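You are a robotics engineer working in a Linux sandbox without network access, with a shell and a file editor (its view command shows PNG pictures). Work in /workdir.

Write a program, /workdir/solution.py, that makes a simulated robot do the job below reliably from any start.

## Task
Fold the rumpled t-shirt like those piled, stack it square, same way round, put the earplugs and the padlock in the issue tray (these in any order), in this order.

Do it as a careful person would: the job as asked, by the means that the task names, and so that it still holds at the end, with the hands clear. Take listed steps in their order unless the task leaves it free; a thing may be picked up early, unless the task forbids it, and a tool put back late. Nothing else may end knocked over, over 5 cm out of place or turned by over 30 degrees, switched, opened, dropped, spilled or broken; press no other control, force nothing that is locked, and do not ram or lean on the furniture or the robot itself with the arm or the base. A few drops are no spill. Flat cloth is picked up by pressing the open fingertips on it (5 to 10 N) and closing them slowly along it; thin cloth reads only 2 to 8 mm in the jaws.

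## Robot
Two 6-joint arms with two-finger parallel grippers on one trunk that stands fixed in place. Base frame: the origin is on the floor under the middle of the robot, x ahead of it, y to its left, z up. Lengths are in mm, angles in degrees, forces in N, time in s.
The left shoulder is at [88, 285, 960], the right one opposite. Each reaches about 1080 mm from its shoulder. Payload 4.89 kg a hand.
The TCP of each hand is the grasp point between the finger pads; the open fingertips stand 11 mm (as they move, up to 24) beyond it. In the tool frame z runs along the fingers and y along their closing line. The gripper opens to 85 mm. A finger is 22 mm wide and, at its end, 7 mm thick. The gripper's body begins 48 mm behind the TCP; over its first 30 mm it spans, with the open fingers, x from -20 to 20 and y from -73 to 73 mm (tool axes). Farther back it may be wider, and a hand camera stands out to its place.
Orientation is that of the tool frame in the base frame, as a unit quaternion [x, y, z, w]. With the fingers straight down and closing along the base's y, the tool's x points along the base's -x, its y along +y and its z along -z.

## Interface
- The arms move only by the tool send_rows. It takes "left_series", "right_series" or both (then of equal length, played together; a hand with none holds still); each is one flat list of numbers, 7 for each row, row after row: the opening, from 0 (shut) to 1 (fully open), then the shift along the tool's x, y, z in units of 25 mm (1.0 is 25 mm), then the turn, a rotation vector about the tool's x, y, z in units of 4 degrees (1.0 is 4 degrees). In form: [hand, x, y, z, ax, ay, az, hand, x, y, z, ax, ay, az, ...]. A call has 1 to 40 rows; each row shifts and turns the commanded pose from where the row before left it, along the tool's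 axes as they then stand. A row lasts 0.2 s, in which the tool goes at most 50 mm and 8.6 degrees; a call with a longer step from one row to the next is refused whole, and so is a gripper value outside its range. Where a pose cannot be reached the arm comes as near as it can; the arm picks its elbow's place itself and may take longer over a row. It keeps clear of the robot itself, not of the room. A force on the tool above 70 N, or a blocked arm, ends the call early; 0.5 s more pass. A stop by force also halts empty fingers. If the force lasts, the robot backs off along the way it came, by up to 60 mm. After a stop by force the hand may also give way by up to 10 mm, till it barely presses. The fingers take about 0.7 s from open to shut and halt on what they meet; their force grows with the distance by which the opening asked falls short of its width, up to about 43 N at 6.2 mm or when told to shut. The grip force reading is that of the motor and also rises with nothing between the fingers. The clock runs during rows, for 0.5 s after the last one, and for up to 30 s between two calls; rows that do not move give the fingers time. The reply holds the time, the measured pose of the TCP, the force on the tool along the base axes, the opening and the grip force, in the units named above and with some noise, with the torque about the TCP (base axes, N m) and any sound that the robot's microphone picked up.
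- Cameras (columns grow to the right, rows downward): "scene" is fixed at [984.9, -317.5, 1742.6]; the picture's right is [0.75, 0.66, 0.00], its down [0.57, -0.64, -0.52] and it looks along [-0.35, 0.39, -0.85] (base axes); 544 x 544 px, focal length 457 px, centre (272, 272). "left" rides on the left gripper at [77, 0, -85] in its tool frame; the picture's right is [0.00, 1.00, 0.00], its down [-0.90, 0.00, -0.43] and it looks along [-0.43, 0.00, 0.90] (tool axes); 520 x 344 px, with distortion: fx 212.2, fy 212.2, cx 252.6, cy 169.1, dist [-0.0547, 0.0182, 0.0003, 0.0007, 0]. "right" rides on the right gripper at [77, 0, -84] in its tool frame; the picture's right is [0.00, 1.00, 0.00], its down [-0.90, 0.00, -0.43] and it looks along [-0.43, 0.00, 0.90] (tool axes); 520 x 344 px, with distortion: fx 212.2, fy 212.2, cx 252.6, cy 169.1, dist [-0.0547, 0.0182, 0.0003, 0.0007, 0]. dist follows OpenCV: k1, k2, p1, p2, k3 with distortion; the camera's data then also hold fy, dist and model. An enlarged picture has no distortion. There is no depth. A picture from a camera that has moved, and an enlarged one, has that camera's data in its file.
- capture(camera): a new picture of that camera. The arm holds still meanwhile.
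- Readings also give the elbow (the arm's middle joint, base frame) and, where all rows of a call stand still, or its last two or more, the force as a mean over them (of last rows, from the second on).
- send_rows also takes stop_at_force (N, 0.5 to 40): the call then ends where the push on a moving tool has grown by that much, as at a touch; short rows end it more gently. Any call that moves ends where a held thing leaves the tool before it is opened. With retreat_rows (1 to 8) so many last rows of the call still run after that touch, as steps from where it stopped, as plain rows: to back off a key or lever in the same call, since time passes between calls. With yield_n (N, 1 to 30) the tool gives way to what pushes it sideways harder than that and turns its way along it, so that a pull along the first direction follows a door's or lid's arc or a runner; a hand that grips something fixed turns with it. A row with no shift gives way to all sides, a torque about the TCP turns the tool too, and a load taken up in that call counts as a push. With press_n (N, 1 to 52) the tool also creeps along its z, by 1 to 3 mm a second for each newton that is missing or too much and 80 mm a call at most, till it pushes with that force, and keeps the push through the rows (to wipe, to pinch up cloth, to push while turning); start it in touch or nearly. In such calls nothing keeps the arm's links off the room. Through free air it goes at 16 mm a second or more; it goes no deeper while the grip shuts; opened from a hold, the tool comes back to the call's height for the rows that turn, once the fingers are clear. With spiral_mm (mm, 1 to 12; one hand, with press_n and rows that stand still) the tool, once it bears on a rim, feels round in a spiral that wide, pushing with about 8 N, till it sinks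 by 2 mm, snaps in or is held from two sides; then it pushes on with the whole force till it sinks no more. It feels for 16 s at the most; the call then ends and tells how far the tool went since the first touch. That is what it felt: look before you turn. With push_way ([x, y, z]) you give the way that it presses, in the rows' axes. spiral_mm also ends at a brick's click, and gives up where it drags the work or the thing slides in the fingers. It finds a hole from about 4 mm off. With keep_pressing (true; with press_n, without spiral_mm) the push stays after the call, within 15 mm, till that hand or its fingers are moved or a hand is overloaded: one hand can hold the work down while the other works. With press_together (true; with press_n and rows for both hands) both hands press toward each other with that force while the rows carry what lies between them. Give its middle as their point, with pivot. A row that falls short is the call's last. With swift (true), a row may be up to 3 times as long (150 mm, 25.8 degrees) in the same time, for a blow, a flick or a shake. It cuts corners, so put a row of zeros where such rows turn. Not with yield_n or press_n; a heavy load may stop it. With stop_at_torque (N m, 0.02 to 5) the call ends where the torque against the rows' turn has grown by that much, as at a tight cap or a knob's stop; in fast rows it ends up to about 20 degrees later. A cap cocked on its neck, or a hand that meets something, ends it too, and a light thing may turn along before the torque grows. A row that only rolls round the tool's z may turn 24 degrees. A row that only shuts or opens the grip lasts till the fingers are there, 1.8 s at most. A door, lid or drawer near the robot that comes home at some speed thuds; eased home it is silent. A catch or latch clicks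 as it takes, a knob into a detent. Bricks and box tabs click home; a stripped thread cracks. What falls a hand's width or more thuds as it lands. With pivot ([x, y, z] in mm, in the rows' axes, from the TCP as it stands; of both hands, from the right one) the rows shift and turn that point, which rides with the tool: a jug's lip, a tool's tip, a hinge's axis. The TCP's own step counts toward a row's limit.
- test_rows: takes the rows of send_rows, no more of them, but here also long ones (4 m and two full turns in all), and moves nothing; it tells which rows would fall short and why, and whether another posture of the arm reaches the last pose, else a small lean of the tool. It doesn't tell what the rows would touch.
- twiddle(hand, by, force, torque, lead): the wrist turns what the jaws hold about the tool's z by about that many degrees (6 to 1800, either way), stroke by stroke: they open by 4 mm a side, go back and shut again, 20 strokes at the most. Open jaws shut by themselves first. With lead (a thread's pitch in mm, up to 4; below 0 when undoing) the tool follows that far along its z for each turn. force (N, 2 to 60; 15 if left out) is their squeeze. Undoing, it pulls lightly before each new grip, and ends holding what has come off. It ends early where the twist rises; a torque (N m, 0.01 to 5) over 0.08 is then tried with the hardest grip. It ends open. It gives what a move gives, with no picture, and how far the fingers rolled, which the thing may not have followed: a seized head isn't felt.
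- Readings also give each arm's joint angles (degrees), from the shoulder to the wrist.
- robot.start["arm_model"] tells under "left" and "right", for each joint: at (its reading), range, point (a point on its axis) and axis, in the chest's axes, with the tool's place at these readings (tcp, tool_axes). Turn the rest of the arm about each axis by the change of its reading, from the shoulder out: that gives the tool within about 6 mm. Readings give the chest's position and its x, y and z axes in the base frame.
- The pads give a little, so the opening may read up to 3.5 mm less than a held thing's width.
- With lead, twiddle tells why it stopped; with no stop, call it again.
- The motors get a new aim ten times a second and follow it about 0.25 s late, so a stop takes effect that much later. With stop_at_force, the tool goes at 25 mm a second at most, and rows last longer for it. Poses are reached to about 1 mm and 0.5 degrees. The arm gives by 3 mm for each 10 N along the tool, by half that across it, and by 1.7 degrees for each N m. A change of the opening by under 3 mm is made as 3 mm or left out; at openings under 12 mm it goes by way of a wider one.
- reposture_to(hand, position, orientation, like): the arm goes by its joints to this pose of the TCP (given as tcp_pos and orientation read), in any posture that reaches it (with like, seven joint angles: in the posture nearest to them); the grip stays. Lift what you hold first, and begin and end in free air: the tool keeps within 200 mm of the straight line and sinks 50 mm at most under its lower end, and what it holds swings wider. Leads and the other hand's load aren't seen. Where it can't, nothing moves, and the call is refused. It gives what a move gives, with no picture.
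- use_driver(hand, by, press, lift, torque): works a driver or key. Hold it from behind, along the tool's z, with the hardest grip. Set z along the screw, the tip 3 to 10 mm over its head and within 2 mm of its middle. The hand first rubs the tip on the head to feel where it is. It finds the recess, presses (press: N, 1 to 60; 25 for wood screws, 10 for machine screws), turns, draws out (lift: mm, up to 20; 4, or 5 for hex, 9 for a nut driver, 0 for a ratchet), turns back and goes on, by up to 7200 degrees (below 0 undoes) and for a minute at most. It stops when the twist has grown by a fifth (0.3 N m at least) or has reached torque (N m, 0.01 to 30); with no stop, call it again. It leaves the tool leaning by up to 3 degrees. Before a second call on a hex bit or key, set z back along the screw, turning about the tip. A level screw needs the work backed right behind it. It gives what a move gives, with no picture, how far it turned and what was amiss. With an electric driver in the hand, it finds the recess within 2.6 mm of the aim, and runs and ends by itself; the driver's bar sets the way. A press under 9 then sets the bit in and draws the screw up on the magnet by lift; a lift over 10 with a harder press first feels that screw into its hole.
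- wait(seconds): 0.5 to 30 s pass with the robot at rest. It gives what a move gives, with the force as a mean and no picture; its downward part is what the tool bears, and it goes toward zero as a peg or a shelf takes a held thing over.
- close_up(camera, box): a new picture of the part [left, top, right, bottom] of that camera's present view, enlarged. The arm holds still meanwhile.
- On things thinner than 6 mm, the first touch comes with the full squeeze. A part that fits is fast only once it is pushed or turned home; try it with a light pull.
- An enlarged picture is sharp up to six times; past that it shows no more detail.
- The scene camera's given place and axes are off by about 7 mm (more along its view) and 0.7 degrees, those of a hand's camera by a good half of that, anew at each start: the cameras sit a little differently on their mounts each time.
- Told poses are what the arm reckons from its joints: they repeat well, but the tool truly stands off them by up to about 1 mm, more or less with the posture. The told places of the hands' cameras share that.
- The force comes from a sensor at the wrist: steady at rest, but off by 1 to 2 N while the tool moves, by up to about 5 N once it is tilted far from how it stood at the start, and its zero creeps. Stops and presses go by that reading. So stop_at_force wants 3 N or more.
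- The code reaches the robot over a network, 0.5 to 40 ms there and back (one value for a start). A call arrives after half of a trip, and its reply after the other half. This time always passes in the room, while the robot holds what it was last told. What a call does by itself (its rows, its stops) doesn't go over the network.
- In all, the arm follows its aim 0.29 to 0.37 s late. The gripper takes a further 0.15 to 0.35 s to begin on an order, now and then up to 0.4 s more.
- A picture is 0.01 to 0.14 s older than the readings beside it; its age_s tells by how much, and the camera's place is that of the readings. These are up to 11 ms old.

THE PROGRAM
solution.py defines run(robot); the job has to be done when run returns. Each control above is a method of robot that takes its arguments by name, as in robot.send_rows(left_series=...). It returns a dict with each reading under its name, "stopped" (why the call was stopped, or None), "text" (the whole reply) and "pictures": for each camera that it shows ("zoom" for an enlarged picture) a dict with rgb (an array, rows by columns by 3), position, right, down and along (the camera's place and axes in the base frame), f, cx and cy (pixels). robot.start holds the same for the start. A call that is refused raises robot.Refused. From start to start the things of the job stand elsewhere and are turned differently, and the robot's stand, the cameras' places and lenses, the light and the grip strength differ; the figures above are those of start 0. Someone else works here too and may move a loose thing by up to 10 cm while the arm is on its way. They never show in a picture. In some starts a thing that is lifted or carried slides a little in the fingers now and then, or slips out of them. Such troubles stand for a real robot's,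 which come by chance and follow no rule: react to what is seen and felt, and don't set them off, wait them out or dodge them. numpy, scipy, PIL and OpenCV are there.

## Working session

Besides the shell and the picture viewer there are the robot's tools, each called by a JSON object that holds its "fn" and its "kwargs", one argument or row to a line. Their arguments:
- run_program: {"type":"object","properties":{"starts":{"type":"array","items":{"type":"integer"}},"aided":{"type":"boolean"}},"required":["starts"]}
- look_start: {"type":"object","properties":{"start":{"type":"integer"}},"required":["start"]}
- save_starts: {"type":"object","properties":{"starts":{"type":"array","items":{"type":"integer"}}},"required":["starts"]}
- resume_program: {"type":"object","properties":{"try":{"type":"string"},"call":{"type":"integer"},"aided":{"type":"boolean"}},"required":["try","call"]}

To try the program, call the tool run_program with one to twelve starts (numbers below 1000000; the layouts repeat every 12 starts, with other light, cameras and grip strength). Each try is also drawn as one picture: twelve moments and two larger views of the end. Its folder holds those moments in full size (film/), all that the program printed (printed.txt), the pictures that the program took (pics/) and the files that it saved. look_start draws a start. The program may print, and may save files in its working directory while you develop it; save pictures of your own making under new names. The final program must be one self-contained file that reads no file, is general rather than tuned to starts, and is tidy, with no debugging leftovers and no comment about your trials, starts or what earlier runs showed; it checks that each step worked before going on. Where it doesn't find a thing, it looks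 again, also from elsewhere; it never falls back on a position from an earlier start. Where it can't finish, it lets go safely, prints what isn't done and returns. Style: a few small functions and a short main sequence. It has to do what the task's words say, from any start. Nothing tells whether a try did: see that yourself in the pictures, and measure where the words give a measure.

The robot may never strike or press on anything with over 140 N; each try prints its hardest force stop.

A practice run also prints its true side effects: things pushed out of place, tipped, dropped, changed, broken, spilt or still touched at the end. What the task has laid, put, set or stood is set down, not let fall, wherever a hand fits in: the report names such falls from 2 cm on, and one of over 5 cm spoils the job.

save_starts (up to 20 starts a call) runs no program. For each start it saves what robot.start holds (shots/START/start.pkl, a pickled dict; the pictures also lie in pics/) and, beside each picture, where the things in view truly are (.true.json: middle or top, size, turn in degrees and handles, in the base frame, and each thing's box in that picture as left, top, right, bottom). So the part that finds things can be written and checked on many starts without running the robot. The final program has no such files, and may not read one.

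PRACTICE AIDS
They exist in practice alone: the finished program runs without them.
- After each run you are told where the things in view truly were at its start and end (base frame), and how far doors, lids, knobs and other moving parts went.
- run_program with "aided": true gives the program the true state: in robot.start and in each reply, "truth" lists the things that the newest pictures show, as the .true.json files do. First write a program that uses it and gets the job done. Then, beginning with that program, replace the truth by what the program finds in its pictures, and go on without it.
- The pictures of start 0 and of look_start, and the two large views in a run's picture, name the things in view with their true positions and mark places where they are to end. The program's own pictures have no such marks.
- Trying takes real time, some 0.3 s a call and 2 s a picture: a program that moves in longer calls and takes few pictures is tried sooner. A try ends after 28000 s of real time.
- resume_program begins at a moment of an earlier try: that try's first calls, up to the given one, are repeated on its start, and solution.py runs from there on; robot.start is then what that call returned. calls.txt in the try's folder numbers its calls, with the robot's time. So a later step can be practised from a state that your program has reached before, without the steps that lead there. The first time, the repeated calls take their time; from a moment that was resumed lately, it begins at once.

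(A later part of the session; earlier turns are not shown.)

View /workdir/pics/t.png

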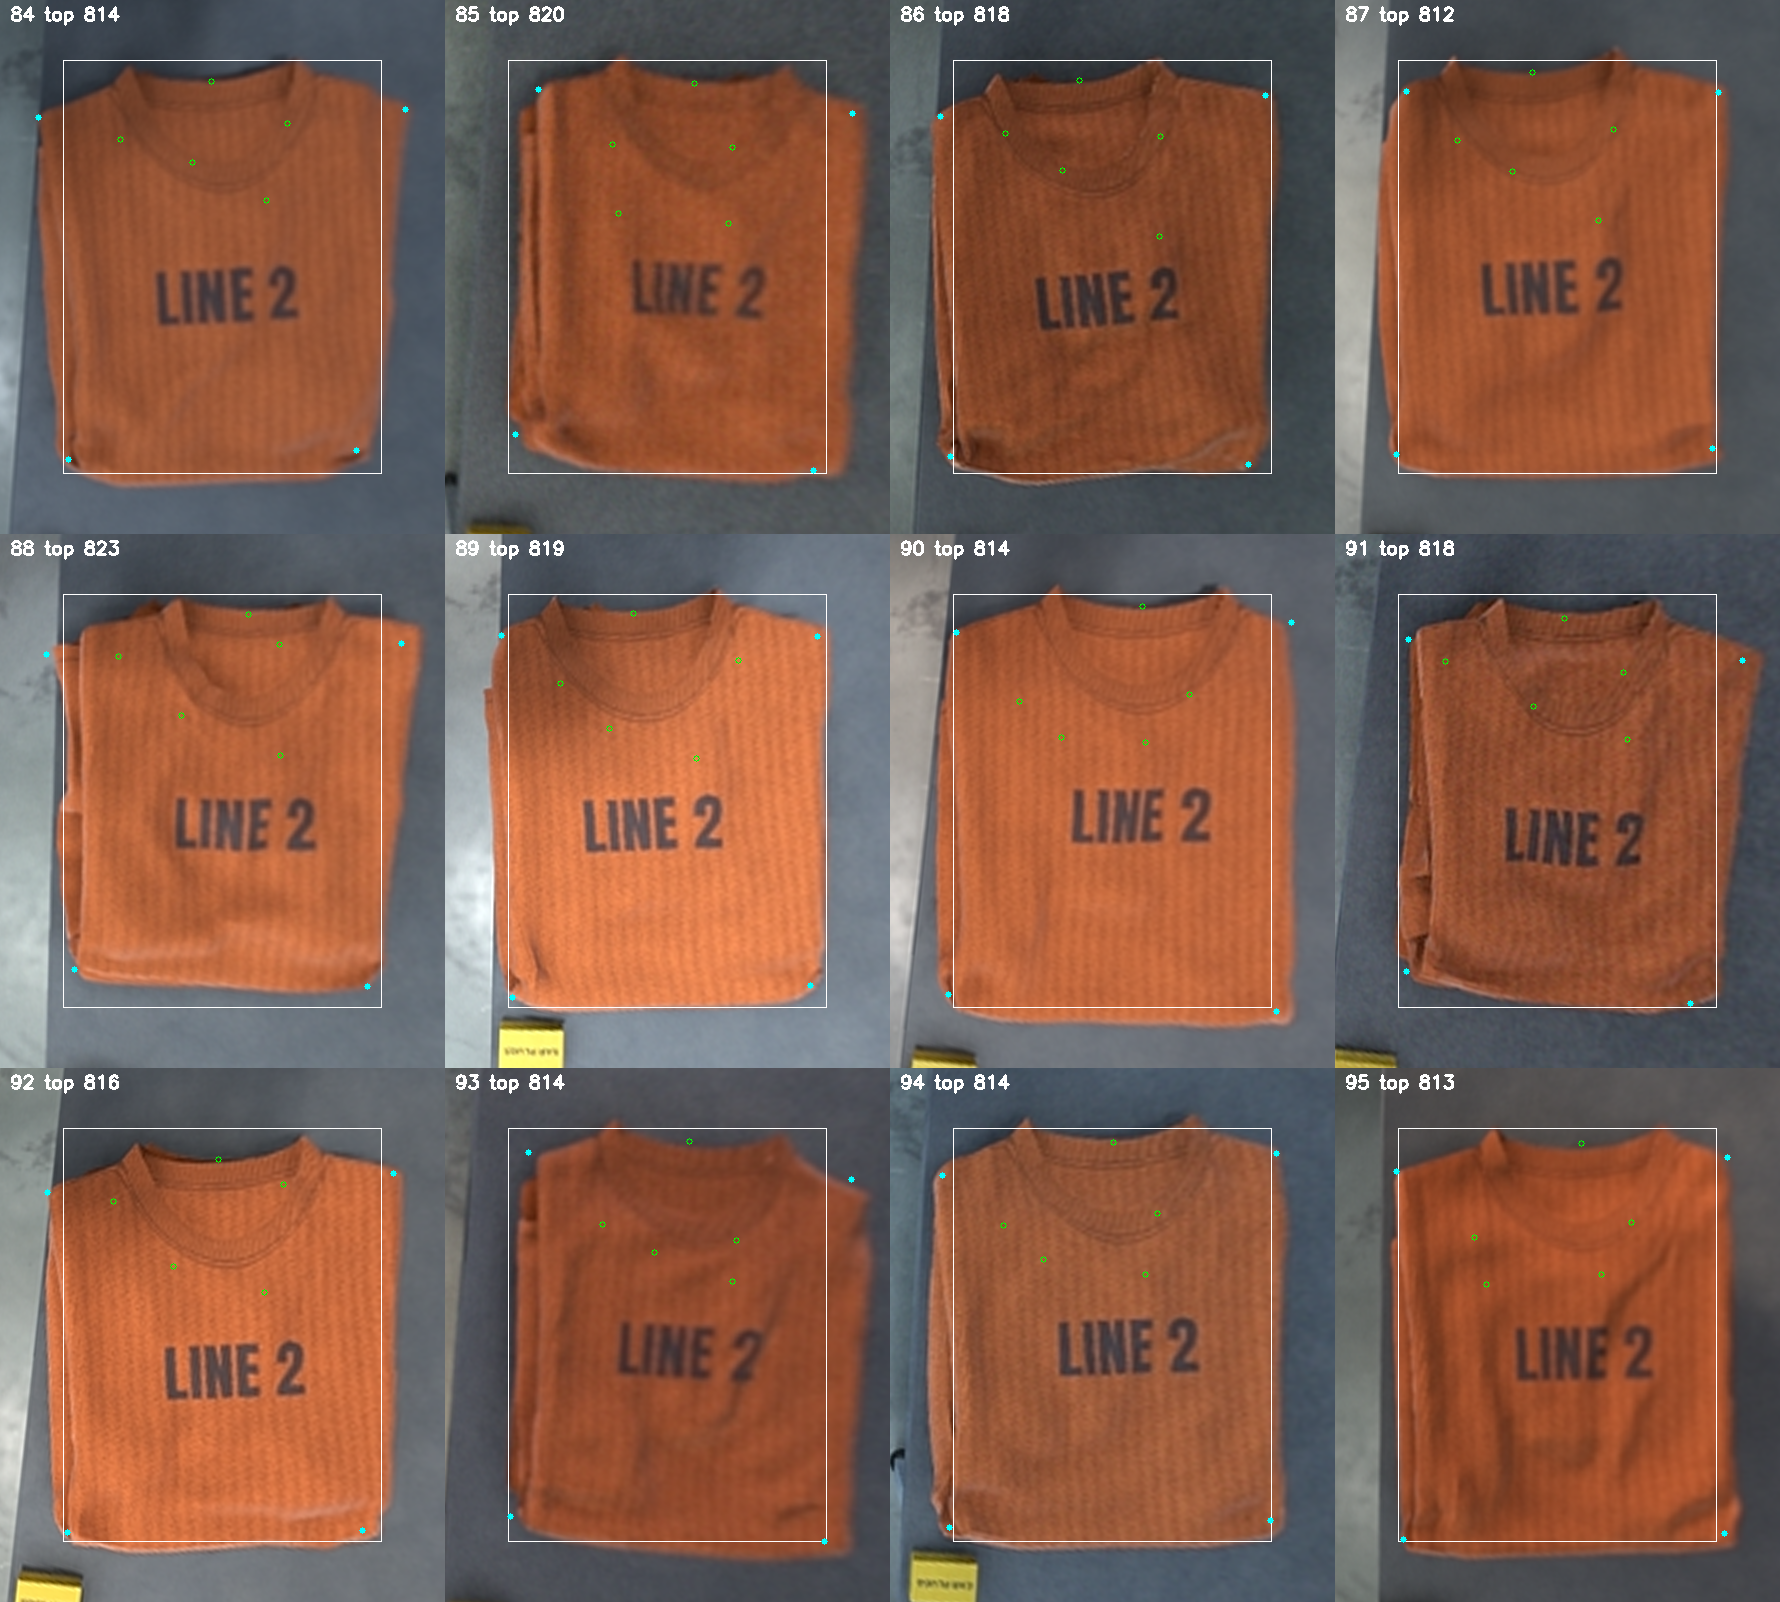

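```bash
cd /workdir && python3 dev/fin.py 024 home 4; cat dev/fin.py
```

```text
84 top 814.0 open 0.3 neck [162. -23.] corners [[125, -177], [-171, -160], [-168, 106], [141, 152]] hem [[107, -106], [126, 46]] low slab [ 22. -10.] 3.0
85 top 820.0 open 0.29 neck [163.  20.] corners [[-156, -131], [-182, 139], [140, 165], [156, -120]] hem [[107, -52], [108, 56]] low slab [21.  1.] -2.0
86 top 817.0 open 0.3 neck [169. -33.] corners [[-165, -156], [-178, 113], [153, 136], [137, -158]] hem [[122, -102], [118, 40]] low slab [15. -4.] -1.0
87 top 813.0 open 0.3 neck [173. -32.] corners [[153, -148], [-172, -150], [-161, 137], [161, 136]] hem [[109, -100], [124, 41]] low slab [ 24. -12.] 3.0
88 top 820.0 open 0.29 neck [168.  34.] corners [[137, -151], [-149, -130], [-168, 134], [140, 171]] hem [[133, -87], [142, 60]] low slab [16. -1.] -2.0
89 top 818.0 open 0.3 neck [166. -38.] corners [[-175, -150], [-164, 124], [148, 129], [144, -159]] hem [[101, -105], [125, 56]] low slab [27. -8.] 7.0
90 top 811.0 open 0.33 neck [170.  28.] corners [[-177, -149], [-194, 147], [154, 162], [147, -141]] hem [[87, -85], [92, 70]] low slab [24. -5.] 1.0
91 top 818.0 open 0.29 neck [164.   5.] corners [[-156, -131], [-180, 128], [131, 167], [143, -135]] hem [[124, -100], [117, 60]] low slab [18. -2.] -2.0
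92 top 816.0 open 0.3 neck [157. -10.] corners [[123, -163], [-178, -141], [-173, 128], [149, 147]] hem [[117, -104], [137, 51]] low slab [21. -9.] 3.0
94 top 812.0 open 0.31 neck [164. -18.] corners [[140, -161], [-184, -166], [-175, 126], [154, 130]] hem [[87, -121], [99, 22]] low slab [-71. -38.] 3.0
95 top 812.0 open 0.32 neck [169.  20.] corners [[144, -146], [-185, -142], [-181, 149], [157, 150]] hem [[85, -76], [100, 65]] low slab [23. -7.] 6.0
import sys,glob,os,re; sys.path.insert(0,'/workdir/dev')
from vis import *
# usage: fin.py run stage(stacked|home) cols [starts] [scale]: zoom laid onto the pile's top in the pile's frame, with the top slab's true outline
run,stage,cols=sys.argv[1],sys.argv[2],int(sys.argv[3]); only=[int(i) for i in sys.argv[4].split(',')] if len(sys.argv)>4 and sys.argv[4]!='-' else None
s=float(sys.argv[5]) if len(sys.argv)>5 else .9
nums=lambda t:[float(v) for v in re.findall(r'-?\d+\.?\d*',t)]
ims=[]
for d in sorted(glob.glob(f'/workdir/runs/{run}_*'),key=lambda p:int(re.findall(r'\d+',p)[-1])):
    if only and int(re.findall(r'\d+',d)[-1]) not in only: continue
    L=open(d+'/log.txt').read().split('\n'); g=lambda k:next((nums(l.split(k,1)[1]) for l in L if k in l),None)
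    P,P0,S=g(stage+' pile ['),g(stage+' pile0 ['),g(stage+' own')
    zs=sorted(glob.glob(d+'/pics/*zoom.png'),key=lambda f:int(os.path.basename(f).split('_')[0]))
    if not P or len(zs)<2: continue
    p=load(zs[1 if stage=='stacked' else 2]); c=np.array(P[:2]); a=np.radians(P[3]+90); u=np.array([np.cos(a),np.sin(a)]); v=np.array([u[1],-u[0]])
    A,B=np.meshgrid(np.arange(240,-240,-s),np.arange(-200,200,s),indexing='ij')
    W=c+A[...,None]*u+B[...,None]*v
    uv=np.nan_to_num(project(p,np.dstack([W,np.full_like(A,786)])),nan=-9).astype(np.float32)
    im=np.ascontiguousarray(cv2.remap(p['rgb'],uv[...,0]-.5,uv[...,1]-.5,cv2.INTER_CUBIC))
    px=lambda al,ac:(int((ac+200)/s),int((240-al)/s))
    cv2.rectangle(im,px(186,-143),px(-186,143),(255,255,255),1)
    loc=lambda q:((np.array(q[:2])-c)@u,(np.array(q[:2])-c)@v)
    pts=[loc(S[i:i+2]) for i in (0,3,6,9,12)]; cs=[loc(S[i:i+2]) for i in (17,20,23,26)]
    for q in pts: cv2.circle(im,px(*q),3,(0,255,0),1)
    for q in cs: cv2.circle(im,px(*q),3,(0,255,255),-1)
    cv2.putText(im,f'{os.path.basename(d)[9:]} top {S[16]:.0f}',(10,20),0,.6,(255,255,255),2); ims.append(im)
    print(os.path.basename(d)[9:],'top',S[16],'open',S[15],'neck',np.round(pts[4]),'corners',np.round(cs).astype(int).tolist(),'hem',np.round(pts[:2]).astype(int).tolist(),'low slab',np.round(loc(P0)),P0[3]-P[3])
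sheet(ims,cols,'/workdir/pics/t.png',1)
```

View /workdir/pics/t.png

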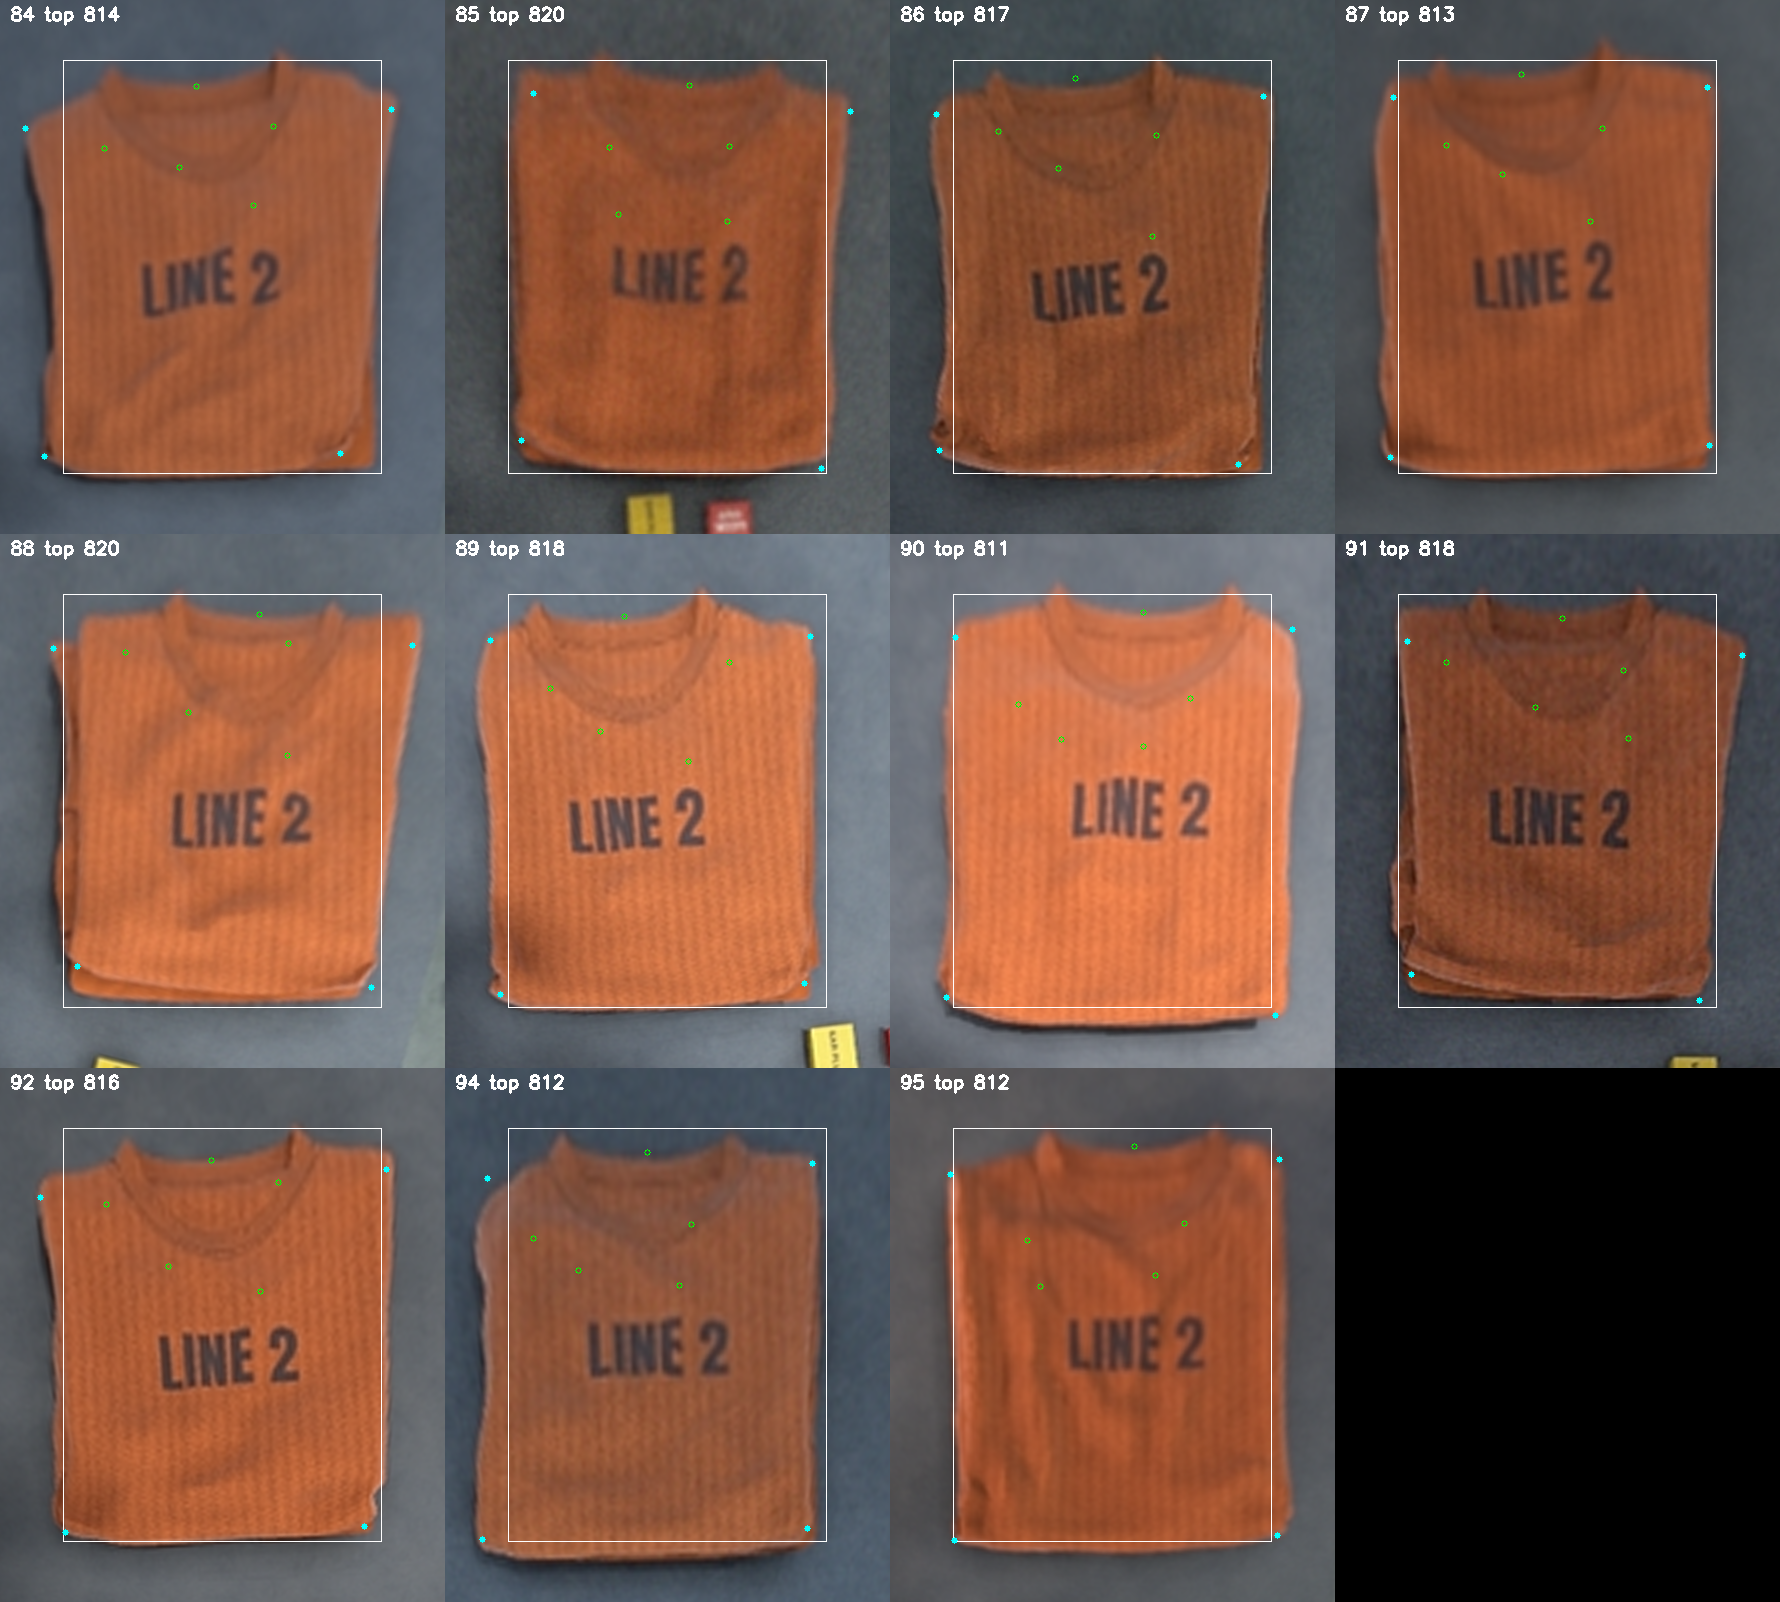

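```bash
cd /workdir && ls runs/024_start87 runs/024_start87/film; for r in 022 023 024; do python3 dev/drift.py $r 2>/dev/null | python3 -c "
import sys,re
T=sys.stdin.read()
for b in re.split(r'\n(?=\d+ strip)',T):
    try:
        n=b.split()[0]; f=lambda t:[float(v) for v in re.findall(r'-?\d+\.?\d*',t)]
        L=b.split('\n'); px=f(L[0].split('packet')[1])[0]
        a=f(next(l for l in L if 'fold2' in l).split('hem')[1]); c=f(next(l for l in L if 'hang3' in l).split('hem')[1])
        s=next(l for l in L if 'shut far' in l); k=[l for l in L if 'carried' in l][0]
        w=lambda l:re.findall(r' w (\S+) ',l)
        print(n,'x',px,'shut',w(s),'carried',w(k),'drift',c[1]-a[1],c[3]-a[3],'farflap hem',a[3],'nearflap',a[1])
    except Exception as e: print(n,e)
"; done
```

```text
runs/024_start87:
calls.txt
film
film.png
log.txt
pics
printed.txt
solution.py

runs/024_start87/film:
00_0s.png
01_25s.png
02_63s.png
03_88s.png
04_115s.png
05_157s.png
06_187s.png
07_236s.png
08_272s.png
09_329s.png
10_459s.png
11_494s.png
72 x 796.0 shut ['6.0', '3.2'] carried ['3.9', '3.2'] drift -18.0 -15.0 farflap hem 74.0 nearflap -63.0
73 x 866.0 shut ['5.2', '6.5'] carried ['2.3', '3.6'] drift -45.0 -29.0 farflap hem 61.0 nearflap -63.0
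74 x 791.0 shut ['2.8', '5.5'] carried ['2.5', '4.0'] drift -11.0 16.0 farflap hem 57.0 nearflap -96.0
75 x 735.0 shut ['2.0', '4.4'] carried ['2.0', '4.4'] drift -34.0 -31.0 farflap hem 63.0 nearflap -86.0
76 x 747.0 shut ['4.7', '3.6'] carried ['4.4', '3.6'] drift -9.0 -1.0 farflap hem 60.0 nearflap -84.0
77 x 729.0 shut ['1.9', '3.4'] carried ['1.9', '3.0'] drift -37.0 -11.0 farflap hem 50.0 nearflap -69.0
78 x 789.0 shut ['5.1', '4.3'] carried ['4.1', '4.1'] drift -15.0 1.0 farflap hem 63.0 nearflap -113.0
79 x 796.0 shut ['2.0', '5.5'] carried ['2.0', '4.5'] drift -23.0 -29.0 farflap hem 62.0 nearflap -65.0
80 x 743.0 shut ['2.8', '4.4'] carried ['2.4', '4.0'] drift -22.0 -13.0 farflap hem 58.0 nearflap -66.0
81 list index out of range
82 x 844.0 shut ['5.5', '6.6'] carried ['3.1', '6.2'] drift -20.0 -15.0 farflap hem 47.0 nearflap -76.0
83 x 734.0 shut ['7.6', '3.1'] carried ['3.6', '3.1'] drift -26.0 -12.0 farflap hem 47.0 nearflap -65.0
84 x 789.0 shut ['3.5', '7.4'] carried ['2.3', '4.7'] drift -34.0 -21.0 farflap hem 60.0 nearflap -70.0
85 x 850.0 shut ['7.7', '5.3'] carried ['4.1', '3.6'] drift -7.0 0.0 farflap hem 42.0 nearflap -57.0
86 x 789.0 shut ['2.1', '6.5'] carried ['2.1', '3.6'] drift -22.0 -12.0 farflap hem 47.0 nearflap -78.0
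87 x 743.0 shut ['2.1', '3.5'] carried ['2.1', '3.5'] drift -19.0 -10.0 farflap hem 49.0 nearflap -80.0
88 x 740.0 shut ['3.5', '5.9'] carried ['2.3', '3.9'] drift -34.0 -20.0 farflap hem 44.0 nearflap -82.0
89 x 742.0 shut ['2.8', '6.3'] carried ['2.4', '4.5'] drift -22.0 -14.0 farflap hem 76.0 nearflap -76.0
90 x 771.0 shut ['6.9', '2.4'] carried ['4.8', '2.4'] drift -11.0 -5.0 farflap hem 60.0 nearflap -81.0
91 x 792.0 shut ['2.4', '4.1'] carried ['2.4', '4.1'] drift -9.0 -4.0 farflap hem 34.0 nearflap -117.0
92 x 729.0 shut ['2.9', '4.8'] carried ['2.3', '4.0'] drift -25.0 -12.0 farflap hem 52.0 nearflap -83.0
93 x 846.0 shut ['6.0', '4.4'] carried ['4.1', '4.4'] drift 1.0 6.0 farflap hem 38.0 nearflap -73.0
94 x 839.0 shut ['6.7', '6.4'] carried ['4.5', '3.2'] drift -6.0 -3.0 farflap hem 42.0 nearflap -85.0
95 x 740.0 shut ['6.5', '6.8'] carried ['5.9', '4.0'] drift -3.0 1.0 farflap hem 62.0 nearflap -81.0Traceback (most recent call last):
  File "<string>", line 6, in <module>
    n=b.split()[0]; f=lambda t:[float(v) for v in re.findall(r'-?\d+\.?\d*',t)]
      ~~~~~~~~~^^^
IndexError: list index out of range

During handling of the above exception, another exception occurred:

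Traceback (most recent call last):
  File "<string>", line 12, in <module>
    except Exception as e: print(n,e)
                                 ^
NameError: name 'n' is not defined
```

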